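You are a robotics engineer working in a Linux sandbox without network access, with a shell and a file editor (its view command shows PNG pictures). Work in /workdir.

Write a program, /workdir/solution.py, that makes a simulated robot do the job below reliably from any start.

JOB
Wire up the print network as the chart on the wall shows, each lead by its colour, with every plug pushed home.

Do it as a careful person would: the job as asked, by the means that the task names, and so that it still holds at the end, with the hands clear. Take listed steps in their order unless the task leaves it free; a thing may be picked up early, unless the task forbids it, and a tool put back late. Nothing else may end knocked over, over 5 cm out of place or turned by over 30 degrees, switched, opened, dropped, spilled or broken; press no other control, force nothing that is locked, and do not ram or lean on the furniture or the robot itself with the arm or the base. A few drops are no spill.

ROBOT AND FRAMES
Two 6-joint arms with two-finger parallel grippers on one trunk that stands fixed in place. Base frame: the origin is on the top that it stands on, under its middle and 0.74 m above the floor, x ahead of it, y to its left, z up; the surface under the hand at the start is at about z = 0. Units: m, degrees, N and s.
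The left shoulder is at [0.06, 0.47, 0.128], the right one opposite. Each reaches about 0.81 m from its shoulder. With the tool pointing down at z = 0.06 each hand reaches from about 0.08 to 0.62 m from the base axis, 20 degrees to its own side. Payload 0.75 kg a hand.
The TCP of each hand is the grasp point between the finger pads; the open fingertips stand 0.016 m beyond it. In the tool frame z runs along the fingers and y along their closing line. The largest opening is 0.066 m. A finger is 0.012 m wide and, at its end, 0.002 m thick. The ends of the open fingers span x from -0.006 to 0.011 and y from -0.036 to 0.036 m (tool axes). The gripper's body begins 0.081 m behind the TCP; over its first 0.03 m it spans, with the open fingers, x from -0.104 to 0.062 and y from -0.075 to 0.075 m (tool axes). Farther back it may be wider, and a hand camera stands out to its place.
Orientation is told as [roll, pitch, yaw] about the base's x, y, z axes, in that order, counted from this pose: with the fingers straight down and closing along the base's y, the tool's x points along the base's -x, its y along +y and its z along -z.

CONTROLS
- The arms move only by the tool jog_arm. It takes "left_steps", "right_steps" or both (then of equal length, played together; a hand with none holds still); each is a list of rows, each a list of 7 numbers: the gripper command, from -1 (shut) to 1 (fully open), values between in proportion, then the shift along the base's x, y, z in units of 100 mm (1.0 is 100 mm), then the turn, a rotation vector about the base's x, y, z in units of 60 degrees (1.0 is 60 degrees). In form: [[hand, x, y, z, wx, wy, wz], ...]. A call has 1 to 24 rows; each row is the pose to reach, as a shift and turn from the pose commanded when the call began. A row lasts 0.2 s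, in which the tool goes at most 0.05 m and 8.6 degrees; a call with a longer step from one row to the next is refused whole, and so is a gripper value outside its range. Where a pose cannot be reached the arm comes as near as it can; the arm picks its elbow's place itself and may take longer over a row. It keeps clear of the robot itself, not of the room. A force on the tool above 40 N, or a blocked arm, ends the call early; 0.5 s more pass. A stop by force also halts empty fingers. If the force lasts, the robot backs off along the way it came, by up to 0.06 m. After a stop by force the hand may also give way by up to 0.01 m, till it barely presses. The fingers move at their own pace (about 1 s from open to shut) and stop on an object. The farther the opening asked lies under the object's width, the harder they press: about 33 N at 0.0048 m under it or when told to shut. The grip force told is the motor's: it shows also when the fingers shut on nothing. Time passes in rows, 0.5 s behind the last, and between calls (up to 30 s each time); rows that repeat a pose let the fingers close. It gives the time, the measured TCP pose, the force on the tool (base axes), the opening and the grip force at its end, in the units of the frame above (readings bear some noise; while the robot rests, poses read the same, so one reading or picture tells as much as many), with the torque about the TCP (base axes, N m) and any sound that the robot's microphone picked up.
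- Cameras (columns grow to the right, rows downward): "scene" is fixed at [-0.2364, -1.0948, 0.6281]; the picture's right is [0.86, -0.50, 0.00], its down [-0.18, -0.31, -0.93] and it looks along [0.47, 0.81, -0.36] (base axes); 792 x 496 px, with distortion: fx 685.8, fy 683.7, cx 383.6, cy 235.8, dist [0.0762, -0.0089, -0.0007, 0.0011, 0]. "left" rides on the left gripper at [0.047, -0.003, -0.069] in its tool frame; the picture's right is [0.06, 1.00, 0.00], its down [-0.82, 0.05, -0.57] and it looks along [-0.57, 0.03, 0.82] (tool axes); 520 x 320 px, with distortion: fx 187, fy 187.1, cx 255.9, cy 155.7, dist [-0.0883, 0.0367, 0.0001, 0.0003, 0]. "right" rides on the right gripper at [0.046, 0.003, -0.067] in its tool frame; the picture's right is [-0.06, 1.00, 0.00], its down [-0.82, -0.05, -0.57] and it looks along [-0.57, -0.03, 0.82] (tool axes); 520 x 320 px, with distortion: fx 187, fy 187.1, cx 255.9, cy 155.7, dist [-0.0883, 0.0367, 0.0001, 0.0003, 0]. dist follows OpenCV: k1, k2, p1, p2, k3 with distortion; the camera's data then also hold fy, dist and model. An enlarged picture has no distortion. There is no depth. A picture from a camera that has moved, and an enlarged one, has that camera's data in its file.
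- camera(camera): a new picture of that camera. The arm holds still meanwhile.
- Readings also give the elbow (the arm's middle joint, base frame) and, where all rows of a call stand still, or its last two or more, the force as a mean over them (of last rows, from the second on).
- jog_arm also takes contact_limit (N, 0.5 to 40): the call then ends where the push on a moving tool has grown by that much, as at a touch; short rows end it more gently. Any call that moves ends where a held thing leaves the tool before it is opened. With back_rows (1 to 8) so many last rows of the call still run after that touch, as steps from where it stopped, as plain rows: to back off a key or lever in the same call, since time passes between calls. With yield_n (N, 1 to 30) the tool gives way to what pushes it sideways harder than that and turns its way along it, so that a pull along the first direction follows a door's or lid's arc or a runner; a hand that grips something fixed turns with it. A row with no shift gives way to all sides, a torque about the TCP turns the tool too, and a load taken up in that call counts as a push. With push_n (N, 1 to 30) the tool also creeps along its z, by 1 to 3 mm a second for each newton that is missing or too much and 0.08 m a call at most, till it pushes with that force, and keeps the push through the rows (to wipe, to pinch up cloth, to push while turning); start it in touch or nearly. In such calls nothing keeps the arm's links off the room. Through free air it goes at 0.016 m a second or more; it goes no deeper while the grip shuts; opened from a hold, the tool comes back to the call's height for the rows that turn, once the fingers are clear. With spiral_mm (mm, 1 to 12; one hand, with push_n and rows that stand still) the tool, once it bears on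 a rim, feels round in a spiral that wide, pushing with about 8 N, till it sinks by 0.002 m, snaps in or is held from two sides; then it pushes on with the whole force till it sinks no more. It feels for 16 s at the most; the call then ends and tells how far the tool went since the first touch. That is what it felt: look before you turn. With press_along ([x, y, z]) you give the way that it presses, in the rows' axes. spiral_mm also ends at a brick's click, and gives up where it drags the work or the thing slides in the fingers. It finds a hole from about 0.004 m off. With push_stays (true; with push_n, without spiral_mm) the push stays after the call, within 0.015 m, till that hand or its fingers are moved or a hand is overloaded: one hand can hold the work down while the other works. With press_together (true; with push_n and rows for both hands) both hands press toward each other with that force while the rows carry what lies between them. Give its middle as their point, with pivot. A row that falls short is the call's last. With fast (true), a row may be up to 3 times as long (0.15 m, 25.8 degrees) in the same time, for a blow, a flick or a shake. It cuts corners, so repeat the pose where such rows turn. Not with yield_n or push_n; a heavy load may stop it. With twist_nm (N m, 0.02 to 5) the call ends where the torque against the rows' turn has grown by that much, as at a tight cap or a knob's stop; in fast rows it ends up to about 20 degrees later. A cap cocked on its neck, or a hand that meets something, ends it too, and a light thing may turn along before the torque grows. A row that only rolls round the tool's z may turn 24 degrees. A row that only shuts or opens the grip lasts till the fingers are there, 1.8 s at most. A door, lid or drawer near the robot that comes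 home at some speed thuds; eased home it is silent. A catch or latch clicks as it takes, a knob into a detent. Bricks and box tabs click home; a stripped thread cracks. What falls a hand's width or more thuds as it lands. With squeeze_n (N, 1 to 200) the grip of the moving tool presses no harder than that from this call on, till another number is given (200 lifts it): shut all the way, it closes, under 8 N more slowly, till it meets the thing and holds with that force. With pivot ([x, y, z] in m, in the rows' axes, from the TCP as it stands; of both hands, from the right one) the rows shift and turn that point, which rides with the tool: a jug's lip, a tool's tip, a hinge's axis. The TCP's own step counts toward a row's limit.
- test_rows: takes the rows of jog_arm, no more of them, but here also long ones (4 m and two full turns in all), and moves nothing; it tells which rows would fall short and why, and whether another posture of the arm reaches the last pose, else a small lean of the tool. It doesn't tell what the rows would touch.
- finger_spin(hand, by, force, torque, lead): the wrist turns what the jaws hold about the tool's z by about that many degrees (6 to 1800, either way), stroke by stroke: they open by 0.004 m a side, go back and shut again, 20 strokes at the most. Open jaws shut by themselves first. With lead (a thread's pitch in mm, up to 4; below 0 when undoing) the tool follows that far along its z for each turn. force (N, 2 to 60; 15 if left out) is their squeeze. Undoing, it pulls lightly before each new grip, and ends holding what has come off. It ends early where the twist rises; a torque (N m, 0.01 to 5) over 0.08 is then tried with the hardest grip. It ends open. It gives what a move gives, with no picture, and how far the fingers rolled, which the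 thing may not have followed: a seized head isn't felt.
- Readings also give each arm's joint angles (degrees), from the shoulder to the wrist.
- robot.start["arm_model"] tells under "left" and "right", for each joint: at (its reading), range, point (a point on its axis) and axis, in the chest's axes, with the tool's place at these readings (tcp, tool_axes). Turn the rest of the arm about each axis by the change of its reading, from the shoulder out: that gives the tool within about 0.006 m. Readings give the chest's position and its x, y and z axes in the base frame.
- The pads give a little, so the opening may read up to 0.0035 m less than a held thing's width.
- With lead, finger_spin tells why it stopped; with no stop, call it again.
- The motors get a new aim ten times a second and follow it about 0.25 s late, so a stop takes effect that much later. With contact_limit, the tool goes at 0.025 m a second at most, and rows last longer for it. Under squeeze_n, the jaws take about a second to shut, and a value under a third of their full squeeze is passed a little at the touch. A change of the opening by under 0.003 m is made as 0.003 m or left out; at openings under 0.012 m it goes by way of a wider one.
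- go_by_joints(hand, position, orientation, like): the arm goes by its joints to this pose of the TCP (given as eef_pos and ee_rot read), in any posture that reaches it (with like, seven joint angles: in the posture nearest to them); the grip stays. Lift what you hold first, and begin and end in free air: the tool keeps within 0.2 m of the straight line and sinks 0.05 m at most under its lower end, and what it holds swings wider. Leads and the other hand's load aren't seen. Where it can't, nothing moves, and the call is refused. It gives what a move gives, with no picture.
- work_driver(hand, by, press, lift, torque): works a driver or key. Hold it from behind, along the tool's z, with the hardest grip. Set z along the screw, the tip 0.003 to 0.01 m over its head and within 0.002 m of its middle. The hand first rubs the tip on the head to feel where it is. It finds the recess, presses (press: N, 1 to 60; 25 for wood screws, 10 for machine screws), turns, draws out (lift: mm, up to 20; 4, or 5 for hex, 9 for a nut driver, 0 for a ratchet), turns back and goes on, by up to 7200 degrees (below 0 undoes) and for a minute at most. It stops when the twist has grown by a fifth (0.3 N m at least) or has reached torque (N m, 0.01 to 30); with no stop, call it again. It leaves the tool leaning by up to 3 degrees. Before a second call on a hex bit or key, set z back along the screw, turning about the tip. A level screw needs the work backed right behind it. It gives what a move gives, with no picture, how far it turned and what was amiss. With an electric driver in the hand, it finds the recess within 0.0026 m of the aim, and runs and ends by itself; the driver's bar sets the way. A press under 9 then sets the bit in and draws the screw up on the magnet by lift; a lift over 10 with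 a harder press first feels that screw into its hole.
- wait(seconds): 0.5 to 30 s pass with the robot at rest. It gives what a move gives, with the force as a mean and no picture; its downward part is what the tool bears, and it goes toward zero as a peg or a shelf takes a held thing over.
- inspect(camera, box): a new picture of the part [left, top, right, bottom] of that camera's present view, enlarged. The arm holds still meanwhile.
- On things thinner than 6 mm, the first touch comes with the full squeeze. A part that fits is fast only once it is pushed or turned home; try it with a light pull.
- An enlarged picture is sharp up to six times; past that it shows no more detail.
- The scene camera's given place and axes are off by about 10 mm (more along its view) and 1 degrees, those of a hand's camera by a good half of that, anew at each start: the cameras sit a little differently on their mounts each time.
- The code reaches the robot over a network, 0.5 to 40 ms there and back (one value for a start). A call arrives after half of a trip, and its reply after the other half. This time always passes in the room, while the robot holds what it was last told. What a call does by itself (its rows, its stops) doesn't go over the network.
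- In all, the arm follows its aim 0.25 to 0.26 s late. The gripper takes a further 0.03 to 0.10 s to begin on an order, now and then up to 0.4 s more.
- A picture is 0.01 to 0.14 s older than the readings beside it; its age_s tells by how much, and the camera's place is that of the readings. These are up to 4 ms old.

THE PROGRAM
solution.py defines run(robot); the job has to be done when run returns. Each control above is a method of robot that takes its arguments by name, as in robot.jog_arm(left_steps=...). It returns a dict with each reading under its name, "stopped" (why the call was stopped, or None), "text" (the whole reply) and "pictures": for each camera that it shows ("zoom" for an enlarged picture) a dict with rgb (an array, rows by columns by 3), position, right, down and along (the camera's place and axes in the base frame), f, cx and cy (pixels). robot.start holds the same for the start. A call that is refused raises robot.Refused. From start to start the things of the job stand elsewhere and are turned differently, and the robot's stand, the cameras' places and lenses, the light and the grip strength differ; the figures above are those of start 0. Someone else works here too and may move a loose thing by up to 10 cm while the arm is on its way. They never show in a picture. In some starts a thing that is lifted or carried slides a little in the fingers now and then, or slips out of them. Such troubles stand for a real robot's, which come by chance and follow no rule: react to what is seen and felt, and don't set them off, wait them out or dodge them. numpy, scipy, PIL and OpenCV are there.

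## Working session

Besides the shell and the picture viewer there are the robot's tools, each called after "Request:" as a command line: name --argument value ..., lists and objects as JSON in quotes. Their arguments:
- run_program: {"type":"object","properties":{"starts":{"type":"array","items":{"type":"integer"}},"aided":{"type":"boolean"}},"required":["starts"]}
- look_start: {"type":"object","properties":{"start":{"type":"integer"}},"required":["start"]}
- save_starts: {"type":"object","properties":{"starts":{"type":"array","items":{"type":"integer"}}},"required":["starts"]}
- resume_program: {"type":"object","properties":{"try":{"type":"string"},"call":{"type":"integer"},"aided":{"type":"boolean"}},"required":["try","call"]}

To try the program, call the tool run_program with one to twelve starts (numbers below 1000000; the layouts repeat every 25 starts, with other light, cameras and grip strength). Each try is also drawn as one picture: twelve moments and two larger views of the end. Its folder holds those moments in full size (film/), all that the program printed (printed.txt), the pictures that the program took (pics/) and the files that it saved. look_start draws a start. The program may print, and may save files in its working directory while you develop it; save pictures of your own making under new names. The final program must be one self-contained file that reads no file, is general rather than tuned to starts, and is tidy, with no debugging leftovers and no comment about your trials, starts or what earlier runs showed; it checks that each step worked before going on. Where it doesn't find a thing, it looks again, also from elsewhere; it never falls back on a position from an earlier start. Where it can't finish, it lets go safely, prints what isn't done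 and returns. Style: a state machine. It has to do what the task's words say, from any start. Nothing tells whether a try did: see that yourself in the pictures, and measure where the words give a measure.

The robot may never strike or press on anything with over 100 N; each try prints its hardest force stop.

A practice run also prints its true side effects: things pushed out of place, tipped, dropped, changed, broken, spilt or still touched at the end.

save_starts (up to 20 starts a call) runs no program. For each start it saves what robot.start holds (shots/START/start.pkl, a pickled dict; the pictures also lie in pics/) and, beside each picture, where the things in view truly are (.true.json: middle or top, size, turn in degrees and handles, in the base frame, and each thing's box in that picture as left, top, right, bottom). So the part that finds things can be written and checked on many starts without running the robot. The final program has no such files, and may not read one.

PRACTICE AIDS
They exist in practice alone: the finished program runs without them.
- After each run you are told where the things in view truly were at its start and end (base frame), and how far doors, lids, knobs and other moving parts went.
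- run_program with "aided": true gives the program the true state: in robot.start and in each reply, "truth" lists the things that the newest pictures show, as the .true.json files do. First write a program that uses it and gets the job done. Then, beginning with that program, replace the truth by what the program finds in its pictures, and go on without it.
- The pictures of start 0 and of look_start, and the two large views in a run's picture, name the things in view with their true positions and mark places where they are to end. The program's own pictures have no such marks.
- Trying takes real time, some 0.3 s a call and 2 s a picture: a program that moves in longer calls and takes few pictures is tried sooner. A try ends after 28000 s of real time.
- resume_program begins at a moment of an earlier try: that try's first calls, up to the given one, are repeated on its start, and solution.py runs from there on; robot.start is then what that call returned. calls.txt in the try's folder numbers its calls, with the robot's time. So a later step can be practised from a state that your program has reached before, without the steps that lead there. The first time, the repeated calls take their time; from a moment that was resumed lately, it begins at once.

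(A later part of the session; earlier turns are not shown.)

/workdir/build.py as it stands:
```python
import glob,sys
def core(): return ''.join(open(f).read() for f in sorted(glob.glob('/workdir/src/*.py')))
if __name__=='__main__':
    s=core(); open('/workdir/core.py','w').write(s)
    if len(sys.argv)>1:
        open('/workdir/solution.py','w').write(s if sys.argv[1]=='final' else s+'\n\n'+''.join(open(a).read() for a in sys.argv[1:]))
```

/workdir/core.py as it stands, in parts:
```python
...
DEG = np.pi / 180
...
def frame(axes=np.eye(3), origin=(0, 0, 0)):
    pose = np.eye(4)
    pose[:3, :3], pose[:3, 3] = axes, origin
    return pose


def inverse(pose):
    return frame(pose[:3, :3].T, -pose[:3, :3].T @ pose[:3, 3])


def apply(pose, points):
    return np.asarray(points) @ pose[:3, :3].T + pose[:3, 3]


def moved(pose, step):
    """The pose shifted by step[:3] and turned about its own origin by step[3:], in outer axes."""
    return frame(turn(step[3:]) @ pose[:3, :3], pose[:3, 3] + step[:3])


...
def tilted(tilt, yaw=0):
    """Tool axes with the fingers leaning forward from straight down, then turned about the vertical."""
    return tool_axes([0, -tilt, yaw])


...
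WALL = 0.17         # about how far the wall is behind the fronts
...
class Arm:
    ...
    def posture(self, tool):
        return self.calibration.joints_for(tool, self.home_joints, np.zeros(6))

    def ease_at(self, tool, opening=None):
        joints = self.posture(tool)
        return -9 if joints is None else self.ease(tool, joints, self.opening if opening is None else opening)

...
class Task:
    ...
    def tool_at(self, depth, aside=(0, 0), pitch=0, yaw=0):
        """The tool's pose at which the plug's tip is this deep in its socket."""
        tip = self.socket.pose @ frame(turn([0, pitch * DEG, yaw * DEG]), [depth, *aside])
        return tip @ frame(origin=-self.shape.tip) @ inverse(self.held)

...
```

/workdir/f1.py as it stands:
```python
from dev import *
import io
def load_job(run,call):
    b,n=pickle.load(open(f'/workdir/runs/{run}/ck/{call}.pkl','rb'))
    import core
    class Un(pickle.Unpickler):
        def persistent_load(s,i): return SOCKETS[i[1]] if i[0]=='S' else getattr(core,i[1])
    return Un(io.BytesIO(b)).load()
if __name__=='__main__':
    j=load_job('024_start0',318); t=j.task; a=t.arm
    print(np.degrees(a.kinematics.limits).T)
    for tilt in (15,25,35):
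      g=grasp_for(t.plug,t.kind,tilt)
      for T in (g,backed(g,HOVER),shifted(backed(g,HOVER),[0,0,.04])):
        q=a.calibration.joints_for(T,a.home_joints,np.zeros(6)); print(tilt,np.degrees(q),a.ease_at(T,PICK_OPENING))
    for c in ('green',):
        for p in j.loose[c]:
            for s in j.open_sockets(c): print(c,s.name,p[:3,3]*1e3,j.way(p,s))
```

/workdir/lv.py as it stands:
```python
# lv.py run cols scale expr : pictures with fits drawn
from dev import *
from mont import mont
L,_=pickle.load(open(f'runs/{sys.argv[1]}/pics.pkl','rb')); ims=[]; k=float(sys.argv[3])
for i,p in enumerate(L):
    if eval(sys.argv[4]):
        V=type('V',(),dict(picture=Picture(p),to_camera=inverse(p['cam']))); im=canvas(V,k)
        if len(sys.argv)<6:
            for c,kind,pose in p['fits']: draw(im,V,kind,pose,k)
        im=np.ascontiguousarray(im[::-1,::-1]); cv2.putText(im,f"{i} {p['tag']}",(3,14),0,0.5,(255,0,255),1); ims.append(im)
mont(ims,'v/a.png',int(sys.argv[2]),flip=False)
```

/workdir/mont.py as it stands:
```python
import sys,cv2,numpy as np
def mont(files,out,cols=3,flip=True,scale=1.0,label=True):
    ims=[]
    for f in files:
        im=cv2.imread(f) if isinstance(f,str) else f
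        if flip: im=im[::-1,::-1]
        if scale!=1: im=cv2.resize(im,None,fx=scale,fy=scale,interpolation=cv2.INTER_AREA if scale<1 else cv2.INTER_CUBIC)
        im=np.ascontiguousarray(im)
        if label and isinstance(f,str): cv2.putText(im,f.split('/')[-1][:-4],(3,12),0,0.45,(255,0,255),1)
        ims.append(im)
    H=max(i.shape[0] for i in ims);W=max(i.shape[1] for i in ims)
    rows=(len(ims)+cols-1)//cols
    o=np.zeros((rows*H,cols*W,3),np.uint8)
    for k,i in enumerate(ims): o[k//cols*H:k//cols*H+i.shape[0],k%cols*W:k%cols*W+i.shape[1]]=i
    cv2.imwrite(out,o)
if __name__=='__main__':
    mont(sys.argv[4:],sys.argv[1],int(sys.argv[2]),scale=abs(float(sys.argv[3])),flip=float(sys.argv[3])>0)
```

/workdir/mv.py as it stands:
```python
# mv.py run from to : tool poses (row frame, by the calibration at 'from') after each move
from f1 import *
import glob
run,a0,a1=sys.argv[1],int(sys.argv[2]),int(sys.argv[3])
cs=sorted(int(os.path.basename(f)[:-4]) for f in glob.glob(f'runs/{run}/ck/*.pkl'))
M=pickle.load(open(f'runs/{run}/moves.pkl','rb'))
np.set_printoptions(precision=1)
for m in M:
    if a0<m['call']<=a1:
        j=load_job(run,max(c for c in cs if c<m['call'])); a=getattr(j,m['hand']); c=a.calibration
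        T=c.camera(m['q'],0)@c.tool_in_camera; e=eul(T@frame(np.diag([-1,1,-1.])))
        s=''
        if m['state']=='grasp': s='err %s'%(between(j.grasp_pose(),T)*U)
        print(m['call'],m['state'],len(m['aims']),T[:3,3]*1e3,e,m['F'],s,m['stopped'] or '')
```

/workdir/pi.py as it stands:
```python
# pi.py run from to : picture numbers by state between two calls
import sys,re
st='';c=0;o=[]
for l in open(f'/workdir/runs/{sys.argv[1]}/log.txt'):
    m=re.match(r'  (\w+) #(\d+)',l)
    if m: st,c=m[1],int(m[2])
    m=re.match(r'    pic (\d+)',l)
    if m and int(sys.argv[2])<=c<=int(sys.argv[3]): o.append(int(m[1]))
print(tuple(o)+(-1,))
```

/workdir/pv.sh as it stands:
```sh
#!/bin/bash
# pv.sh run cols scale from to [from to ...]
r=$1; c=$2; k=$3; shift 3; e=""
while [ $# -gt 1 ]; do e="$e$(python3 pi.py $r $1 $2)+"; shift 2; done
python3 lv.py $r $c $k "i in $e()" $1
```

```bash
cd /workdir && python3 sm.py 029 v | cut -c1-330
```

```text
### 029_start0 ['END 1124.3 746 seated 13 checked 13']
  !! SETBACK read_chart None Unreachable no view of the chart -> choose
  !! SETBACK read_chart None Unreachable no view of the chart -> choose
  !! SETBACK read_chart None Unreachable no view of the chart -> choose
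#42 yellow GATEWAY WAN left 30 (-41,45,8;11) 0.74 h(-7.5,-9.6,1.7|0.97) !!examine GATEWAY WAN Setback the plug has slid too far in the fingers -> put_down PUT_DOWN#54
#60 yellow GATEWAY WAN left 30 (-109,52,9;4) 0.65 h(2.8,-10.5,2.5|1.00) at(-1.2,0.2,1.6) E:sank(5.4,-0.3,0.5) push3->(10.6,-0.2,0.9)
#86 orange POWER DC B right 30 (-63,-434,8;-40) 0.97 h(2.2,-9.5,-0.2|0.84) at(-1.3,0.2,3.) E:snap(7.6,0.1,1.2) push0->(7.6,0.1,1.3)
#109 blue COMPUTER LAN left 30 (-155,166,8;1) 0.99 h(1.,-10.6,1.8|1.00) at(-1.6,0.1,1.8) E:sank(7.6,0.1,0.7) push1->(10.7,0.,1.1)
#133 blue GATEWAY LAN 1 left 30 (-151,114,8;-16) 0.99 h(21.7,-11.2,-1.1|0.64) at(-0.9,-0.8,3.8) E:none(3.2,-8.4,9.2) push7->(24.1,-4.9,29.2) WITHDRAW#162 h(10.9,-16.4,8.2|0.46) at(-0.9,-1.1,2.2) E:sank(18.2,-10.6,0.4) push2->(29.9,-6.7,7.8) WITHDRAW#177 h(8.2,-24.9,1.4|0.63) !!examine GATEWAY LAN 1 Setback the plug has slid too 
#187 yellow MODEM OUT left 35 (-43,108,8;13) 0.97 h(-1.9,-9.,2.4|1.00) at(-3.4,-0.7,1.4) E:sank(6.5,-0.9,0.4) push4->(11.,-0.2,1.2)
#211 black COMPUTER USB left 40 (-83,315,4;22) 0.95 h(2.6,-11.2,0.4|1.00) at(-1.6,-0.3,1.) E:snap(8.5,-0.7,0.4) push0->(8.6,-0.7,0.3)
#233 black DISK USB left 50 (-101,365,6;32) 0.95 !!examine DISK USB Unreachable out of reach -> put_down PUT_DOWN#241
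#248 black DISK USB left 30 (-96,339,6;35) 0.93 h(2.3,-11.2,-2.4|1.00) at(-0.7,-1.5,0.1) E:snap(8.8,-0.7,0.6) push0->(8.8,-0.7,0.7)
#267 orange LABEL PRINTER DC IN right 35 (-39,-391,9;-5) 0.97 h(3.9,-10.3,-1.1|0.79) at(-1.2,0.4,1.2) E:snap(8.2,0.2,0.7) push0->(8.1,0.2,0.6)
#288 red POWER DC A right 30 (-110,-314,9;-15) 0.99 h(3.5,-9.8,-0.2|0.81) at(-0.9,-0.,1.8) E:snap(7.4,0.1,1.2) push0->(7.4,0.1,1.3)
#310 grey LABEL PRINTER USB right 30 (-54,-199,5;-20) 0.55 h(-1.1,-16.4,18.8|0.59) at(-3.3,0.2,1.4) E:none(2.1,2.5,-0.4) WITHDRAW#328 h(0.4,-12.6,1.6|0.80) at(-3.1,0.6,0.8) E:snap(9.8,0.2,-0.1) push0->(9.8,0.3,-0.1)
#343 grey PRINT SERVER USB right 30 (-38,-153,6;19) 0.57 h(1.8,-13.8,-0.3|0.48) at(-3.1,0.2,1.4) E:snap(9.4,0.9,-0.2) push0->(10.4,0.7,-0.7)
#363 red PRINT SERVER DC IN right 25 (-91,-263,8;39) 0.98 h(8.1,-13.3,-0.5|0.90) at(-1.5,0.5,2.2) E:sank(3.5,0.3,-0.4) push2->(8.8,-0.2,-0.7)
#386 green PRINT SERVER LAN right 30 (-48,-63,7;21) 0.98 h(1.2,-11.,0.7|0.92) at(-2.8,0.3,1.5) E:sank(6.8,0.9,-0.) push3->(12.4,0.2,0.1)
#410 green GATEWAY LAN 2 right 30 (-74,-24,7;25) 0.99 h(3.8,-12.2,-0.7|0.90) at(-1.1,-0.3,0.1) E:sank(6.2,1.,0.) push4->(12.4,0.4,0.)
  SEARCH #435
#449 blue GATEWAY LAN 1 right 30 (-174,9,12;-16) 0.82 h(-2.8,-20.6,-17.2|1.00) !!examine GATEWAY LAN 1 Setback the plug has slid too far in the fingers -> put_down PUT_DOWN#460
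#466 blue GATEWAY LAN 1 right 30 (-115,9,6;11) 0.89 !!grasp GATEWAY LAN 1 Setback the fingers don't get down beside the plug -> release
#477 blue GATEWAY LAN 1 right 30 (-117,6,6;9) 0.89 !!grasp GATEWAY LAN 1 Setback the fingers don't get down beside the plug -> release
#488 blue GATEWAY LAN 1 right 30 (-121,-5,6;5) 0.90 h(3.1,-16.,1.2|0.89) at(-0.3,0.9,2.8) E:none(2.5,10.7,-3.3) WITHDRAW#506 h(3.1,-16.,0.9|0.90) at(-1.3,-0.,2.5) E:none(1.9,10.7,4.8) << the right went: [0.0003, 0.0004, 0.0024] stopped in row 2 (right hand): the arm was block>> WITHDRAW#519 h(3.1,-16.1,1.|0.89) at(-0.1,-0.9,2.5)
#548 blue GATEWAY LAN 1 right 30 (-136,-0,8;8) 0.87 h(3.8,-9.4,1.2|0.72) at(-2.6,0.8,1.) E:none(2.9,10.9,-1.1) WITHDRAW#567 h(3.5,-9.3,-0.4|0.80) at(-1.3,0.8,4.6) E:none(2.6,14.4,0.9) WITHDRAW#583 h(3.5,-9.4,-0.3|0.82) at(-0.4,0.5,4.6) E:none(2.4,10.9,3.5) WITHDRAW#598 h(3.6,-9.4,-0.4|0.80) at(-0.7,0.2,-0.7) E:none(2.7,6.4,-7.2)
#618 blue GATEWAY LAN 1 right 30 (-103,2,8;8) 0.87 h(-2.1,-6.6,2.7|0.71) at(-2.3,-0.2,1.6) E:none(2.1,3.5,-14.6) WITHDRAW#637 h(-2.4,-6.5,2.4|0.71) at(-1.3,1.3,1.6) E:none(1.9,6.3,-7.4) WITHDRAW#650 h(-2.2,-7.,-0.|0.79) at(-2.6,0.3,2.9) E:none(3.2,4.6,-0.2) WITHDRAW#662 h(-2.9,-6.9,0.2|0.83) at(-1.1,1.4,1.6) E:none(1.8,14.,-5.4)
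#683 blue GATEWAY LAN 1 right 30 (-108,1,8;7) 0.87 h(7.2,-6.5,6.2|0.61) at(-1.2,-0.9,0.6) E:none(1.7,8.4,-6.9) WITHDRAW#701 h(9.3,-10.2,-7.8|0.55) at(-0.9,-0.7,0.4) E:none(6.4,3.1,2.9) !!push GATEWAY LAN 1 Unreachable out of reach -> withdraw push5->(6.4,3.1,3.5) WITHDRAW#718 h(16.8,-14.3,-6.8|0.65) at(-1.4,1.3,5.1) E:none(10.7,
  check -1.0/.67 -0.4/.72 -0.4/.76 -1.3/.97 -1.5/.99 -0.9/.00 -1.8/.96 -1.8/.53 -1.6/.00 0.3/.99 -1.9/.89 -1.6/.00 -1.8/.00
### 029_start7 ['END 634.8 413 seated 14 checked 14']
#36 black DISK USB left 30 (-54,335,6;-34) 0.90 h(7.8,-13.1,-6.|1.00) at(-0.3,-0.5,2.3) E:snap(9.9,-0.3,0.9) push0->(9.9,-0.3,0.9)
#60 black COMPUTER USB left 25 (-88,289,7;-10) 0.90 h(0.4,-11.9,-3.5|1.00) at(-1.,-0.6,1.9) E:snap(9.6,-0.4,1.5) push0->(9.6,-0.4,1.6)
#81 yellow GATEWAY WAN left 30 (-61,47,8;14) 0.97 h(1.6,-10.3,0.8|0.90) at(-1.1,-0.5,1.9) E:sank(7.7,-0.4,0.4) push1->(11.4,-0.4,0.8)
#106 green GATEWAY LAN 2 left 35 (-60,-43,8;15) 0.98 h(2.1,-10.7,0.|0.94) at(-0.2,0.4,2.2) E:none(8.,-0.5,1.2) << the left went: [0.0066, -0.0002, 0.0003] stopped in row 2 (left hand): the force on the t>> push1->(12.2,-0.5,1.2)
#128 red POWER DC A right 30 (-76,-343,8;-23) 1.00 h(1.9,-11.5,0.7|0.94) at(-1.9,-0.1,0.9) E:snap(7.4,0.,0.3) push0->(7.4,0.,0.3)
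#151 blue COMPUTER LAN left 30 (-99,213,9;26) 0.99 h(3.5,-9.6,1.|0.87) at(-1.1,-0.2,1.1) E:snap(11.2,-0.3,1.2) push0->(11.3,-0.4,1.2)
#175 blue GATEWAY LAN 1 left 30 (-70,166,9;14) 0.99 h(4.1,-10.2,-6.3|0.84) at(-1.2,-0.8,2.3) E:sank(2.5,-0.4,4.) push4->(12.2,-0.3,3.5)
#199 yellow MODEM OUT left 30 (-76,103,8;5) 0.98 h(3.4,-10.9,1.1|0.93) at(-1.8,-0.4,0.7) E:sank(6.7,-0.6,-0.1) push3->(11.8,0.2,-0.)
#221 grey PRINT SERVER USB right 30 (-110,-137,6;-16) 0.91 h(4.,-12.2,-1.|0.82) at(-0.9,0.3,1.7) E:snap(9.6,0.1,0.1) push0->(9.6,0.2,0.2)
#245 green PRINT SERVER LAN right 30 (-43,-96,8;16) 1.00 h(2.9,-11.,0.5|0.96) at(-1.1,-0.9,2.) E:none(9.6,-0.2,0.6) push1->(12.,0.1,1.)
#267 red PRINT SERVER DC IN right 30 (-56,-294,8;13) 0.99 h(2.2,-11.4,0.1|0.93) at(-1.9,-0.2,0.7) E:snap(7.8,0.3,-1.2) push0->(7.8,0.3,-1.2)
#286 grey LABEL PRINTER USB right 30 (-80,-247,6;-27) 0.85 << heard: pop>> !!examine LABEL PRINTER USB Setback the fingers don't hold the plug -> put_down PUT_DOWN#295
#301 grey LABEL PRINTER USB right 30 (-65,-252,6;-32) 0.87 h(3.2,-12.9,-2.2|0.77) at(-1.4,-1.4,1.4) E:snap(9.8,0.4,0.1) push0->(9.8,0.4,0.2)
#322 orange LABEL PRINTER DC IN right 30 (-164,-364,10;-30) 0.92 h(3.4,-11.,-0.6|0.94) at(-1.9,-0.1,1.2) E:snap(7.1,0.,0.5) push0->(7.1,0.1,0.6)
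#344 orange POWER DC B right 30 (-150,-478,8;-62) 0.97 h(3.6,-9.9,0.2|0.96) at(-2.4,0.,1.3) E:snap(6.9,0.1,1.1) push0->(6.9,0.1,1.1)
  SEARCH #377
#379 red PRINT SERVER DC IN right 30 (-32,-268,9;18) 0.99 << stopped in row 2 (right hand): the force on the tool passed its limit at 42 N (the readin>> !!grasp PRINT SERVER DC IN Setback stopped in row 2 (right hand): the force on the tool passed its limit at 42 N (the readings are from aft << heard: pop>>
#388 red PRINT SERVER DC IN right 30 (-40,-256,8;27) 1.00 h(5.4,-10.8,-1.6|0.94) at(-2.2,0.6,1.) E:snap(7.7,0.2,0.2) push0->(7.7,0.2,0.2)
  check -1.6/.74 -1.3/.67 -1.1/.94 -0.5/.99 -1.6/.00 -1.3/.70 -1.4/.00 -1.9/.99 -1.5/.72 10.6/.00 -1.9/.99 -1.6/.91 11.7/.00 -2.4/.00 -1.4/.96 -1.8/.00 -1.9/.00 -1.7/.00
```

```bash
cd /workdir && awk '/approach #286/{f=1} f{print} /approach #3[1-9]/{if(f&&n++>0)exit}' runs/029_start7/log.txt | cut -c1-260 | head -50; ./pv.sh 029_start7 3 0.8 286 301; ls runs/029_start7 runs/029_start7/film
```

```text
  approach #286 t=446.9
    pic 54 marks 0 0 [0. 0. 0. 0. 0. 0.] chi 0
  grasp #289 t=450.0
  lift #293 t=454.0
  examine #294 t=455.5
    #295 tip [-87.3  -0.4  12.5   0.2  22.6  -0.8] F [ 0.3  0.4 -5. ] gap 2.0 heard: pop
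  !! SETBACK examine LABEL PRINTER USB Setback the fingers don't hold the plug -> put_down
  put_down #295 t=457.9
  release #297 t=461.4
    pic 55 marks 948 948 [-0.3 -0.3 -0.   0.   0.   0.1] chi 0
  loose ora(-164,-364,-30,0.9) gre(-65,-252,-32,0.9)
  choose #301 t=466.8
== grey LABEL PRINTER USB right 30  [ -64.6 -252.4    6.    -0.9    0.7  -31.5] 0.87
  approach #301 t=466.8
    pic 56 marks 0 0 [0. 0. 0. 0. 0. 0.] chi 0
  grasp #304 t=470.6
  lift #309 t=475.0
  examine #310 t=476.8
    pic 57 marks 0 36 [ 0.1  0.  -0.   0.  -0.   0. ] chi 0
    held [  3.2   0.1 -12.9  -0.1  -2.2  -0.5] 0.77 was 0.73 [  3.2 -13.5  -0.9] gap 14.8 32.9
  align #312 t=479.1
    #313 tip [-38.4   1.2  22.7   0.3   0.3   0.3] F [ 7.8  5.8 -1.6] gap 14.8 
    #314 tip [-14.9  -1.1   7.5   0.   -0.    0.1] F [-6.4 -4.9  0.1] gap 14.8 
    pic 58 marks 237 237 [-0.   0.1 -0.1  0.  -0.  -0.1] chi 0
    held [  2.3   0.1 -12.3  -0.1  -0.3  -0.5] 0.95 was 0.95 [  3.2 -12.9  -2.2] gap 14.8 32.4
    #316 tip [-7.9 -1.2  4.1 -0.  -0.1  0.2] F [-7.1 -3.5  1.1] gap 14.8 
    #317 tip [-3.3 -0.2  2.5  0.1 -0.1 -0.1] F [-7.2 -5.4  0.1] gap 14.8 
    #318 tip [-1.4 -1.4  1.4 -0.3  0.1 -0.1] F [-7.4 -4.   0.1] gap 14.8 
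  enter #318 t=484.8
    #319 tip [ 9.8  0.4  0.1 -0.3  1.3  0.1] F [-2.3 -1.2  0.9] gap 14.8 the right went: [0.0069, -0.0002, 0.0001] heard: snap stopped in row 2 (right hand): it sank and bears again, or is held from two sides; 
  push #319 t=493.7
    #320 tip [ 9.8  0.4  0.2 -0.3  1.3  0.1] F [-2.2 -0.9 -0.1] gap 14.8 
  release #320 t=494.4
  loose ora(-164,-364,-30,0.9)
  choose #322 t=497.1
== orange LABEL PRINTER DC IN right 30  [-164.3 -364.     9.5    0.9   -0.9  -29.6] 0.92
  approach #322 t=497.1
    pic 59 marks 0 0 [0. 0. 0. 0. 0. 0.] chi 0
  grasp #325 t=500.4
  lift #329 t=504.6
  examine #330 t=506.1
    pic 60 marks 0 15 [-0.1  0.1 -0.1  0.   0.   0. ] chi 0
    held [  3.4   0.  -11.    0.1  -0.6  -0.9] 0.94 was 0.97 [  3.4 -10.5  -0.4] gap 12.8 32.9
  align #332 t=508.4
    #333 tip [-39.    0.1  16.7  -0.2   0.4   0.2] F [ 7.5  5.  -3.1] gap 12.8 
    #334 tip [-15.4  -0.9   6.4   0.1   0.3  -0.1] F [-7.2 -2.9  1.1] gap 12.8 
    pic 61 marks 226 226 [ 0.4  0.1 -0.2 -0.  -0.   0. ] chi 0
    held [  3.2   0.1 -10.9   0.1  -0.8  -0.8] 0.94 was 0.94 [  3.4 -11.   -0.6] gap 12.8 32.5
    #336 tip [-8.  -0.4  4.3 -0.2 -0.   0.3] F [-6.5 -3.4  0.8] gap 12.8 
    #337 tip [-4.7 -0.8  3.2  0.3 -0.  -0.2] F [-6.1 -2.8  2.1] gap 12.8 
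runs/029_start7:
calls.txt
ck
film
film.png
log.txt
moves.pkl
pics
pics.pkl
printed.txt
solution.py

runs/029_start7/film:
00_0s.png
01_25s.png
02_53s.png
03_89s.png
04_111s.png
05_152s.png
06_192s.png
07_246s.png
08_308s.png
09_409s.png
10_528s.png
11_635s.png
```

```bash
cd /workdir && python3 lv.py 029_start7 3 0.8 'i in (52,53,54,55,56,57)' nofits; python3 mv.py 029_start7 286 297
```

```text
287 approach 7 [-105.  -235.9  101. ] [ -0.6 -30.7 -26.9] [ 0.5 -2.   3.1]  
288 approach 3 [-105.  -235.2   58.4] [  0.  -30.2 -27. ] [-0.3 -0.1  3.5]  
290 grasp 2 [ -92.  -241.    35.2] [  0.3 -30.3 -28.3] [-2.1 -1.   3.1] err [-8.1  4.1 16.6  0.1 -0.3  0. ] 
291 grasp 2 [ -83.6 -242.6   20.7] [  0.6 -30.3 -28.2] [-5.1 -4.2  4.5] err [ 0.3  2.4  2.2  0.3 -0.5  0.3] 
292 grasp 1 [ -82.2 -244.5   18. ] [  0.5 -30.1 -28.3] [0.4 1.9 7.6] err [ 1.7  0.5 -0.5  0.3 -0.3  0.1] 
293 grasp 1 [ -81.6 -245.    17.7] [  0.4 -30.3 -28.4] [1.6 2.2 5.4] err [ 2.3  0.  -0.9  0.2 -0.4 -0. ] 
294 lift 5 [ -91.3 -248.2   63.5] [ -1.1 -29.5 -28.2] [ 0.9  1.  -5.9]  
295 examine 9 [-107.8 -291.1   80.2] [ 0.3 -6.3 -0.9] [ 0.3  0.4 -5. ]  
296 put_down 6 [-124.4 -291.4   65.3] [  0.4 -30.4   0.4] [ 6.8  6.5 -2.4]  
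297 put_down 6 [-104.1 -290.9   26. ] [  0.8 -30.7  -0.2] [-5.9 -3.3  2.6]  
```

View /workdir/v/a.png

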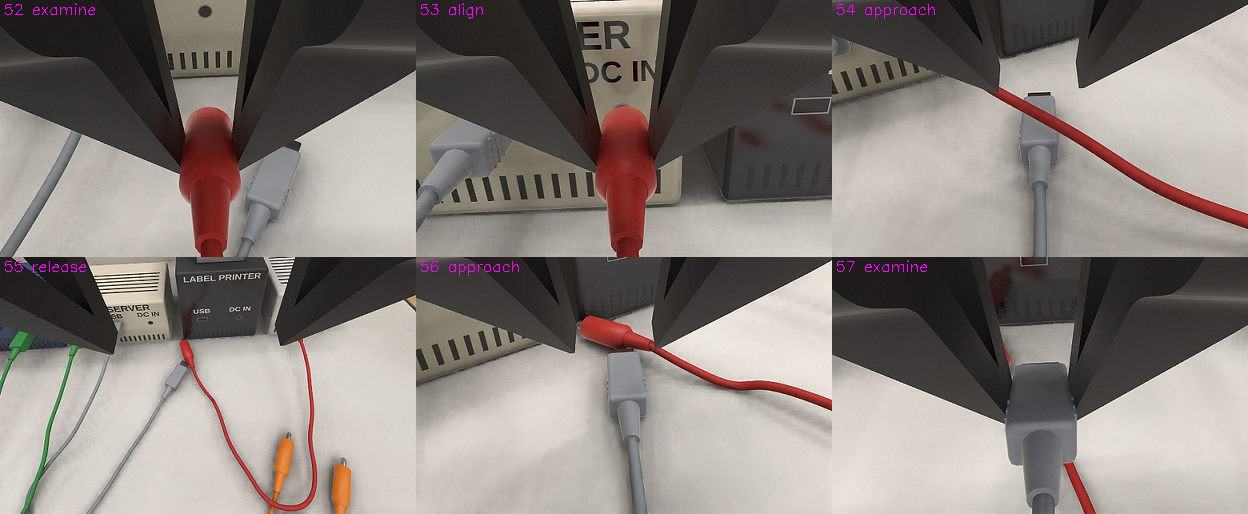

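```bash
cd /workdir && python3 build.py && cat > m1.py <<'E'
from f1 import *
np.set_printoptions(precision=2,linewidth=200,suppress=True)
run=sys.argv[1]; M=pickle.load(open(f'runs/{run}/moves.pkl','rb'))
for m in M:
    if int(sys.argv[2])<m['call']<=int(sys.argv[3]):
        A=np.vstack([m['a0'],m['aims']]); d=np.degrees
        last=[A[-1]-a for a in A[::-1] if np.abs(A[-1]-a).max()>1e-9]; last=last[0] if last else np.zeros(6)
        print(m['call'],m['state'][:7].ljust(7),len(m['aims']),'lean0',((m['a0']-m['q0'])/m['fr'])[[1,2,3]],'da',d(A[-1]-A[0])[[1,2,3]],'last',d(last)[[1,2]],'dq',d(m['q']-m['q0'])[[1,2,3]],'lean',((A[-1]-m['q'])/m['fr'])[[1,2,3]],'fr%.2f'%d(m['fr'][1]),'Fz',m['F'][2])
E
python3 m1.py 029_start0 42 53; echo; python3 m1.py 029_start0 133 143; echo; python3 m1.py 029_start0 466 488; echo;  python3 m1.py 029_start7 301 318
```

```text
43 approac 5 lean0 [-0.64  0.46  1.  ] da [ 13.39 -12.42   6.33] last [ 4.12 -3.98] dq [ 12.8  -11.97   6.49] lean [ 0.61 -0.91 -0.63] fr0.47 Fz -4.5
44 approac 13 lean0 [ 0.62 -0.04 -1.  ] da [ 37.11 -18.89 -33.53] last [ 5.27 -5.31] dq [ 38.04 -18.87 -34.12] lean [-0.63 -0.09  4.9 ] fr0.74 Fz -1.0
45 approac 3 lean0 [-0.64 -0.09  1.  ] da [ 3.21  3.76 -1.53] last [1.07 1.61] dq [ 2.74  3.59 -1.74] lean [0.01 0.43 3.1 ] fr0.74 Fz 3.2
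47 grasp   2 lean0 [0.01 0.43 1.  ] da [ 2.9   0.08 -0.92] last [ 1.1  -0.17] dq [ 2.96  0.36 -1.08] lean [-0.08 -0.42  2.65] fr0.75 Fz 1.6
48 grasp   2 lean0 [-0.08 -0.42  1.  ] da [ 1.98 -0.51 -0.71] last [ 0.6  -0.17] dq [ 1.11  0.   -0.43] lean [ 1.08 -1.97 -1.79] fr0.75 Fz 14.0
49 grasp   1 lean0 [ 1. -1. -1.] da [ 0.06 -0.33 -0.08] last [ 0.06 -0.33] dq [ 0.27 -0.41 -0.13] lean [ 0.73 -0.73 -0.52] fr0.75 Fz 15.4
50 grasp   1 lean0 [ 0.73 -0.73 -0.52] da [-1.5   0.66  0.2 ] last [-1.5   0.66] dq [-0.11  0.01  0.26] lean [-1.12  1.23 -1.09] fr0.75 Fz 5.9
51 grasp   1 lean0 [-1.  1. -1.] da [0. 0. 0.] last [0. 0.] dq [ 0.05 -0.   -0.28] lean [-1.06  1.    1.77] fr0.75 Fz -0.2
52 lift    8 lean0 [-1.05  1.    1.  ] da [-9.26  3.1   2.41] last [-1.05 -0.82] dq [-8.5   3.57  1.96] lean [-2.12 -0.44  5.46] fr0.71 Fz -5.9
53 examine 7 lean0 [-0.99 -0.44  1.  ] da [-0.43 -3.35 26.58] last [ 1.48 -0.94] dq [-1.76 -3.54 27.39] lean [ 0.86  0.13 -7.06] fr0.72 Fz -1.3

134 approac 7 lean0 [0.31 0.48 1.  ] da [  5.52  23.9  -26.63] last [2.11 3.27] dq [  4.49  23.81 -25.7 ] lean [ 2.48  0.78 -8.29] fr0.47 Fz 4.1
135 approac 3 lean0 [ 1.    0.78 -1.  ] da [ 5.68  3.52 -6.5 ] last [3.   1.57] dq [ 5.55  3.5  -6.38] lean [ 1.26  0.84 -2.24] fr0.47 Fz 3.1
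137 grasp   2 lean0 [ 0.98  0.84 -1.  ] da [ 4.66 -0.49 -4.24] last [ 2.36 -0.62] dq [ 4.25  0.27 -3.81] lean [ 1.81 -1.47 -5.34] fr0.48 Fz 2.3
138 grasp   2 lean0 [ 0.98 -1.   -1.  ] da [ 3.61 -0.55 -3.62] last [ 1.82 -0.31] dq [ 3.75 -0.28 -4.12] lean [ 0.71 -1.8   4.02] fr0.49 Fz 9.2
139 grasp   1 lean0 [ 0.7 -1.   1. ] da [-0.99 -0.26  0.51] last [-0.99 -0.26] dq [ 0.03 -0.45 -0.25] lean [-1.34 -0.44  8.6 ] fr0.50 Fz -2.5
140 grasp   1 lean0 [-1.   -0.44  1.  ] da [0. 0. 0.] last [0. 0.] dq [-0.01 -0.06  0.46] lean [-0.98 -0.26 -3.59] fr0.50 Fz 0.3
141 lift    5 lean0 [-0.97 -0.26 -1.  ] da [-7.82 -3.79 10.79] last [-1.49 -0.92] dq [-6.58 -4.08 10.43] lean [-3.42  0.59  2.61] fr0.50 Fz -5.2
142 examine 7 lean0 [-0.64  0.59  1.  ] da [ 26.91 -45.04  28.68] last [ 4.89 -8.58] dq [ 26.45 -45.38  28.13] lean [-0.06  1.65  6.51] fr0.79 Fz -1.7

467 approac 5 lean0 [-0.7  1.   1. ] da [-1.88 28.31 -9.58] last [2.19 4.89] dq [-2.16 27.67 -8.79] lean [-0.38  2.94 -6.88] fr0.87 Fz 2.7
468 approac 3 lean0 [-0.39  1.   -1.  ] da [ 2.25  4.43 -2.05] last [0.6  2.09] dq [ 2.31  4.51 -2.12] lean [-0.46  0.76 -0.25] fr0.86 Fz 3.3
470 grasp   2 lean0 [-0.46  0.76 -0.25] da [ 2.16  3.4  -9.14] last [0.54 1.56] dq [ 2.    3.85 -8.84] lean [-0.26 -0.61 -3.24] fr0.85 Fz 2.6
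471 grasp   2 lean0 [-0.26 -0.61 -1.  ] da [ 2.17 -1.75 -0.64] last [ 0.55 -0.82] dq [ 1.09 -1.06 -0.94] lean [ 0.99 -2.69  2.02] fr0.86 Fz 7.3
472 grasp   1 lean0 [ 0.99 -1.    1.  ] da [-0.27 -0.56  0.28] last [-0.27 -0.56] dq [ 0.14 -0.24 -0.03] lean [ 0.51 -1.97  4.04] fr0.86 Fz 11.7
473 grasp   1 lean0 [ 0.51 -1.    1.  ] da [-1.45 -0.32  0.3 ] last [-1.45 -0.32] dq [ 0.06 -0.78  0.33] lean [-1.24  0.4   0.7 ] fr0.86 Fz -0.9
474 release 1 lean0 [-1.   0.4  0.7] da [0. 0. 0.] last [0. 0.] dq [ 0.02 -0.04  0.01] lean [-1.02  0.52  0.63] fr0.86 Fz -1.4
475 release 6 lean0 [-1.02  0.52  0.63] da [-8.02  0.37  2.42] last [-1.2  -0.54] dq [-6.4  -0.3   2.34] lean [-2.93  2.56  1.4 ] fr0.85 Fz -5.0
476 release 6 lean0 [-0.96  1.    1.  ] da [  4.31 -33.1   18.17] last [ 2.48 -9.74] dq [  5.03 -38.    17.55] lean [-1.77 15.83  7.22] fr0.88 Fz -5.6
478 approac 5 lean0 [-1.02  1.    1.  ] da [-4.47 34.03 -9.64] last [1.82 5.66] dq [-4.69 33.49 -8.97] lean [-0.77  2.62 -5.75] fr0.86 Fz 3.3
479 approac 2 lean0 [-0.77  1.   -1.  ] da [ 2.38  4.17 -1.89] last [2.38 4.17] dq [ 2.3   4.37 -2.26] lean [-0.68  0.41  2.68] fr0.86 Fz 3.5
481 grasp   2 lean0 [-0.68  0.41  1.  ] da [ 2.43  3.06 -8.6 ] last [0.56 1.36] dq [ 2.32  3.48 -8.68] lean [-0.56 -0.86  1.83] fr0.85 Fz 4.6
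482 grasp   1 lean0 [-0.55 -0.86  1.  ] da [ 2.09 -1.55 -0.42] last [ 2.09 -1.55] dq [ 0.76 -1.13 -0.71] lean [ 1.   -2.14  3.82] fr0.86 Fz 18.8
483 grasp   1 lean0 [ 0.99 -1.    1.  ] da [-0.86 -0.38  0.48] last [-0.86 -0.38] dq [ 0.22 -0.51  0.47] lean [-0.26 -0.6   1.05] fr0.86 Fz 11.2
484 grasp   1 lean0 [-0.26 -0.6   1.  ] da [-0.86  0.67  0.  ] last [-0.86  0.67] dq [-0.17  0.28  0.06] lean [-1.07  0.58  0.44] fr0.86 Fz 5.6
485 release 1 lean0 [-1.    0.58  0.44] da [0. 0. 0.] last [0. 0.] dq [-0.01 -0.08  0.15] lean [-0.99  0.81 -1.09] fr0.86 Fz 5.5
486 release 6 lean0 [-1.01  0.81 -1.  ] da [-7.59 -0.65  2.74] last [-1.11 -0.7 ] dq [-6.21  0.46  2.25] lean [-2.66 -2.55  3.89] fr0.84 Fz -4.7
487 release 6 lean0 [-0.95 -1.    1.  ] da [  6.1  -37.26  18.24] last [  3.39 -11.73] dq [  6.61 -41.74  17.65] lean [-1.52 12.59  6.88] fr0.89 Fz -4.6

302 approac 9 lean0 [0.14 1.   1.  ] da [ 23.28  -2.6  -25.65] last [ 3.82 -1.86] dq [ 23.5   -2.71 -25.82] lean [-0.16  1.32  2.72] fr0.73 Fz 0.1
303 approac 3 lean0 [-0.16  1.    1.  ] da [ 3.25  3.95 -1.58] last [1.29 1.86] dq [ 2.78  3.57 -1.67] lean [0.49 2.16 1.87] fr0.72 Fz 3.3
305 grasp   2 lean0 [0.5 1.  1. ] da [ 2.01  2.16 -1.56] last [0.87 1.02] dq [ 2.07  2.16 -1.38] lean [ 0.42  1.01 -0.84] fr0.72 Fz 3.0
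306 grasp   2 lean0 [ 0.42  1.   -0.84] da [ 1.96  0.15 -0.98] last [0.78 0.06] dq [ 1.7   0.54 -1.45] lean [ 0.78 -0.2   3.91] fr0.72 Fz 11.2
307 grasp   1 lean0 [ 0.78 -0.2   1.  ] da [-1.44 -0.64  0.48] last [-1.44 -0.64] dq [-0.08 -0.28  0.9 ] lean [-1.1  -1.3  -3.22] fr0.72 Fz -3.5
308 grasp   1 lean0 [-1. -1. -1.] da [-0.06 -0.09 -0.41] last [-0.06 -0.09] dq [ 0.03 -0.04 -0.21] lean [-1.12 -1.15 -3.  ] fr0.72 Fz -3.5
309 grasp   1 lean0 [-1. -1. -1.] da [0. 0. 0.] last [0. 0.] dq [-0.02 -0.02 -0.12] lean [-0.97 -0.95  0.21] fr0.72 Fz -0.1
310 lift    6 lean0 [-1.01 -0.95  0.21] da [-7.97  1.12  2.84] last [-1.07 -0.83] dq [-7.66  1.44  2.4 ] lean [-1.45 -1.92  4.57] fr0.70 Fz -5.5
311 examine 9 lean0 [-1.06 -1.    1.  ] da [-7.15  4.1  29.25] last [-0.13 -0.28] dq [-7.15  3.43 30.03] lean [-1.07  1.04 -6.82] fr0.65 Fz -5.9
313 align   6 lean0 [-1.06  1.   -1.  ] da [ -2.29   8.12 -22.17] last [-0.13  1.62] dq [ -2.27   7.44 -20.93] lean [ -1.09   3.06 -13.33] fr0.62 Fz -1.6
314 align   5 lean0 [-0.95  1.   -1.  ] da [ 5.87 -4.04 -0.59] last [ 1.17 -0.9 ] dq [ 4.38 -3.   -0.55] lean [ 1.35 -2.16 -1.34] fr0.64 Fz 0.1
316 align   1 lean0 [ 0.99 -1.   -1.  ] da [ 1.27 -1.36  0.36] last [ 1.27 -1.36] dq [ 1.22 -1.1   0.02] lean [ 1.06 -1.78  2.34] fr0.65 Fz 1.1
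317 align   1 lean0 [ 0.99 -1.    1.  ] da [ 0.75 -0.93  0.24] last [ 0.75 -0.93] dq [ 0.88 -1.02  0.14] lean [ 0.78 -0.72  2.03] fr0.66 Fz 0.1
318 align   1 lean0 [ 0.78 -0.72  1.  ] da [ 0.43 -0.42  0.19] last [ 0.43 -0.42] dq [ 0.42 -0.53  0.12] lean [ 0.8  -0.37  1.7 ] fr0.67 Fz 0.1
```

```bash
cd /workdir && python3 mv.py 029_start0 133 142; python3 mv.py 029_start0 42 53; grep -n "INSOCKET" runs/029_start7/log.txt | tail -9; python3 lv.py 029_start0 3 0.8 "i in $(python3 pi.py 029_start0 133 160)+$(python3 pi.py 029_start0 42 54)"
```

```text
134 approach 7 [-176.7  123.4  100.4] [ -0.1 -29.8 -16.3] [-0.1 -0.9  4.1]  
135 approach 3 [-175.8  122.4   58. ] [ -0.  -30.  -16.1] [-0.2 -1.1  3.1]  
137 grasp 2 [-165.5  120.    35. ] [ -0.  -29.8 -15.9] [-2.1  2.9  2.3] err [-9.2  4.1 16.5  0.   0.2  0.1] 
138 grasp 2 [-157.1  116.8   16.9] [  0.3 -30.  -16.3] [-7.3 10.2  9.2] err [-0.7  0.9 -1.7  0.2 -0.1 -0.3] 
139 grasp 1 [-155.1  114.1   19. ] [ -0.2 -30.4 -15.8] [ 0.6  3.2 -2.5] err [ 1.2 -1.8  0.4 -0.3 -0.3 -0. ] 
140 grasp 1 [-155.5  114.3   18.9] [ -0.1 -30.2 -15.9] [-0.4  0.1  0.3] err [ 0.9 -1.6  0.3 -0.2 -0.2 -0.1] 
141 lift 5 [-154.5  111.2   69.1] [ -0.  -29.9 -15.8] [-0.1  0.4 -5.2]  
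142 examine 7 [-111.6   -2.6   71.3] [  0.3 -10.2   0.2] [-3.7  9.8 -1.7]  
43 approach 5 [ -83.4 -470.9  209.1] [ 0.   0.4 -0.5] [-5.8 -1.3 -4.5]  
44 approach 13 [-66.2  40.1  89.9] [  1.4 -30.3  10.2] [-2.7  8.8 -1. ]  
45 approach 3 [-67.4  42.4  51.2] [  1.2 -30.1  10.6] [ 1.1 -2.1  3.2]  
47 grasp 2 [-55.7  46.3  26.5] [  1.5 -30.   11. ] [-2.3  4.2  1.6] err [-9.9  1.4  7.9  1.3  0.2 -0.1] 
48 grasp 2 [-52.2  44.6  17.5] [  1.1 -29.9  10.7] [-12.6  13.4  14. ] err [-6.4 -0.2 -1.   0.9  0.3 -0.6] 
49 grasp 1 [-49.7  40.9  17.3] [  0.1 -30.   11. ] [-15.1  13.   15.4] err [-4.  -3.9 -1.2  0.1  0.  -0.8] 
50 grasp 1 [-48.4  40.5  17.8] [ -0.8 -29.8  12. ] [-5.7 -7.3  5.9] err [-2.6 -4.3 -0.7 -0.7  0.1 -0.2] 
51 grasp 1 [-35.   51.1  17.8] [ -1.  -30.   14.2] [ 3.  -2.9 -0.2] err [10.8  6.3 -0.7 -0.8 -0.2  1.9] 
52 lift 8 [-89.1  49.7  67.9] [ -0.5 -30.2  13.5] [-0.1 -0.8 -5.9]  
53 examine 7 [-101.8   53.    72.6] [-0.4 -7.8  0.7] [-5.1  8.3 -1.3]  
411:    INSOCKET PRINT SERVER DC IN out 10.6 score 0.00
412:    INSOCKET LABEL PRINTER USB out -1.9 score 0.99
413:    INSOCKET LABEL PRINTER DC IN out -1.6 score 0.91
415:    INSOCKET PRINT SERVER DC IN out 11.7 score 0.00
416:    INSOCKET LABEL PRINTER USB out -2.4 score 1.00
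417:    INSOCKET LABEL PRINTER DC IN out -1.4 score 0.96
460:    INSOCKET PRINT SERVER DC IN out -1.8 score 1.00
465:    INSOCKET POWER DC A out -1.9 score 1.00
466:    INSOCKET POWER DC B out -1.7 score 1.00
```

View /workdir/v/a.png

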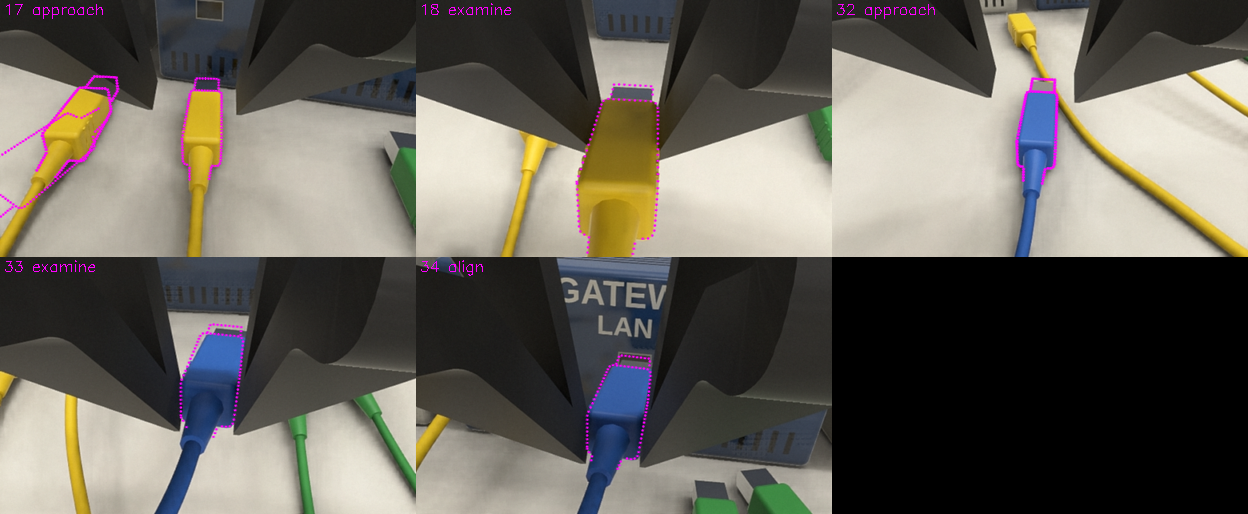

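```bash
cd /workdir && cat dev.py | head -40; cat > x2.py <<'E'
from f1 import *
np.set_printoptions(precision=1,suppress=True,linewidth=200)
import re
c=[int(m[1]) for m in re.finditer(r'read_chart #(\d+)',open('runs/029_start0/log.txt').read())]
j=load_job('029_start0',c[0])
for arm,y in ((j.right,-0.27),(j.left,0.15)):
    print(arm.hand,arm.calibration.state[:3])
    for d in (0.45,0.41,0.37,0.33,0.29):
        print(d,[ (t,round(arm.ease_at(frame(tilted(t),np.array([WALL,y,0.33])-tilted(t)@apply(inverse(arm.calibration.tool_in_camera),d*np.array([0,-np.sin(22*DEG),np.cos(22*DEG)])))),1)) for t in (55,60,65,70,75,80)])
j=load_job('029_start0',241); t=j.task; a=t.arm
before=t.tool_at(-0.08,(0,0.018))
for p in [moved(before,np.array([0,0,0,0,dip*DEG,0])) for dip in (45,35,22,14,7)]+[t.tool_at(-0.05,(0,0.018))]:
    q=a.posture(p); print(a.ease_at(p),np.degrees(q))
print(np.degrees(a.kinematics.limits).T)
E
python3 x2.py; python3 lv.py 029_start0 3 0.8 "i in $(python3 pi.py 029_start0 310 362) and p['tag'] in ('examine','align')"
```

```text
# development helpers on top of core
import sys,pickle,time,os
sys.path.insert(0,'/workdir')
from core import *
np.set_printoptions(precision=2,suppress=True,linewidth=170)
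U=np.r_[[1e3]*3,[1/DEG]*3]
FR=Fronts()
LOG=[]
def snap(arm,box,tag='',**kw):
    r=arm.robot.inspect(camera=arm.hand,box=[float(b) for b in box]); d=dict(r['pictures']['zoom'])
    d.update(hand=arm.hand,tag=tag,truth=r.get('truth'),cam=arm.camera,tool=arm.tool,gap=arm.gap,q=arm.joints,lean=arm.lean,tic=arm.calibration.tool_in_camera,row=arm.calibration.row(),**kw)
    LOG.append(d); return Picture(d)
def observe(arm,P,hidden=None,wide=False):
    c=arm.calibration; cam,S,_=c.predict(arm.joints,arm.lean); sd=np.sqrt(np.diag(S))
    start=cam; reaches=(1.6,1,.6,.4,.4)
    if hidden is None: hidden=finger_mask(P,arm.gap,c.tool_in_camera)
    if wide:
        start=FR.search(P,cam,np.arange(-0.11,0.09,0.01),[0],np.array([-4,0,4])*DEG,(120,25))[0]; reaches=(4,3,2.5,2,1.6,1,.6,.4,.4)
    elif sd[:3].max()>1.5*MM:
        start=FR.search(P,cam,np.arange(-1,2)*sd[0],[0],[0],(15,15))[0]; reaches=(3,2,1.6,1,.6,.4,.4)
    seen,I,m=FR.fit(P,start,cam,S,hidden,reaches)
    d=between(cam,seen); chi=d@np.linalg.solve(S,d)
    print('  obs',arm.hand[0],len(m),d*U,'chi %.1f'%chi,'sd',sd*U)
    if len(m)>60 and chi<120: c.correct(arm.joints,arm.lean,seen,I)
    LOG[-1].update(prior=cam,S=S,start=start,seen=seen,n=len(m),cam=arm.camera,tool=arm.tool)
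def setup(arm):
    s=arm.side; c=arm.calibration; B=inverse(c.row())
    arm.move(B@frame(tilted(-10),[0.30,0.22*s,0.17]),opening=0.03,rest=1)
    t,share=fit_fingers(snap(arm,[130,60,390,220],'finger'),arm.gap,c.tool_in_camera); print('fingers',share,between(c.tool_in_camera,t)*U)
    c.tool_in_camera=t; c.camera_in_tool=inverse(t)
    arm.move(B@frame(tilted(25),[0.33,0.15*s,0.17]),opening=FULL_GAP,rest=1)
    observe(arm,snap(arm,[130,40,390,200],'far'),wide=True); print(c.state[:3]*[1e3,1e3,1/DEG])
    for y,d,tl,yw in (((0.0,0.2,(25,35,15),(15,30,0)),(0.23,0.17,(15,25),(-15,0)),(0.02,0.16,(35,25,45),(0,15,30))) if s>0 else ((-0.17,0.2,(25,35,15),(15,30,0)),(-0.43,0.17,(15,25),(-15,0)),(-0.17,0.16,(35,25,45),(0,15,30)))):
        v=arm.viewpoint(np.array([0,y,0.05]),d,3,tl,yw)
        if v is None: print('no view',y); continue
        arm.travel(v); observe(arm,snap(arm,[130,60,390,220],'cal'))
    print(c.state[:3]*[1e3,1e3,1/DEG],c.state[3:9]/DEG,c.state[9:15]/DEG)
def show(arm,t=''):
    r=arm.reply; h=arm.hand; T=arm.tool
    print(t,'t=%.1f'%r['t'],T[:3,3]*1e3,'F',r[h+'_force'],'gap',r[h+'_finger_gap'],r[h+'_grasp_force'],r['stopped'] or '',[l for l in r['text'].split('\n') if not l.startswith(('left_','right_','chest','t:','left joints','right joints'))])
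right [0.4 0.  0. ]
0.45 [(55, 1), (60, 1), (65, 1), (70, 1), (75, 1), (80, 1)]
0.41 [(55, 1), (60, 1), (65, 1), (70, 1), (75, 1), (80, 1)]
0.37 [(55, 1), (60, 1), (65, 1), (70, 1), (75, 1), (80, 1)]
0.33 [(55, 1), (60, 1), (65, 1), (70, 1), (75, 1), (80, 1)]
0.29 [(55, 1), (60, 1), (65, 1), (70, 1), (75, 1), (80, 1)]
left [ 0.4  0.  -0. ]
0.45 [(55, 1), (60, 1), (65, np.float64(0.2)), (70, np.float64(-0.5)), (75, np.float64(-0.6)), (80, np.float64(-0.2))]
0.41 [(55, 1), (60, np.float64(0.8)), (65, np.float64(-0.1)), (70, np.float64(-0.5)), (75, np.float64(-0.5)), (80, np.float64(-0.1))]
0.37 [(55, 1), (60, np.float64(0.8)), (65, np.float64(-0.1)), (70, np.float64(-0.6)), (75, np.float64(-0.7)), (80, np.float64(-0.3))]
0.33 [(55, 1), (60, 1), (65, np.float64(0.2)), (70, np.float64(-0.3)), (75, np.float64(-0.4)), (80, np.float64(-0.2))]
0.29 [(55, 1), (60, 1), (65, np.float64(0.9)), (70, np.float64(0.4)), (75, np.float64(0.3)), (80, np.float64(0.4))]
1 [ 20.2 -11.  132.9  -2.4  55.5  19.7]
0.7409164104025775 [ 23.2 -16.7 139.3  -8.1  45.8  26.5]
-0.6840908979133253 [ 28.5 -22.8 147.7 -22.7  33.9  43. ]
-1.5709948382515457 [ 32.5 -25.4 152.8 -39.3  28.5  61.4]
-2.229635060500927 [ 36.5 -26.4 157.1 -59.8  26.7  84. ]
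-0.7846739380806378 [ 33.9 -20.  157.1 -89.5  24.  111.5]
[[-175. -104.    2. -175. -105. -175.]
 [ 175.   70.  178.  175.  126.  175.]]
```

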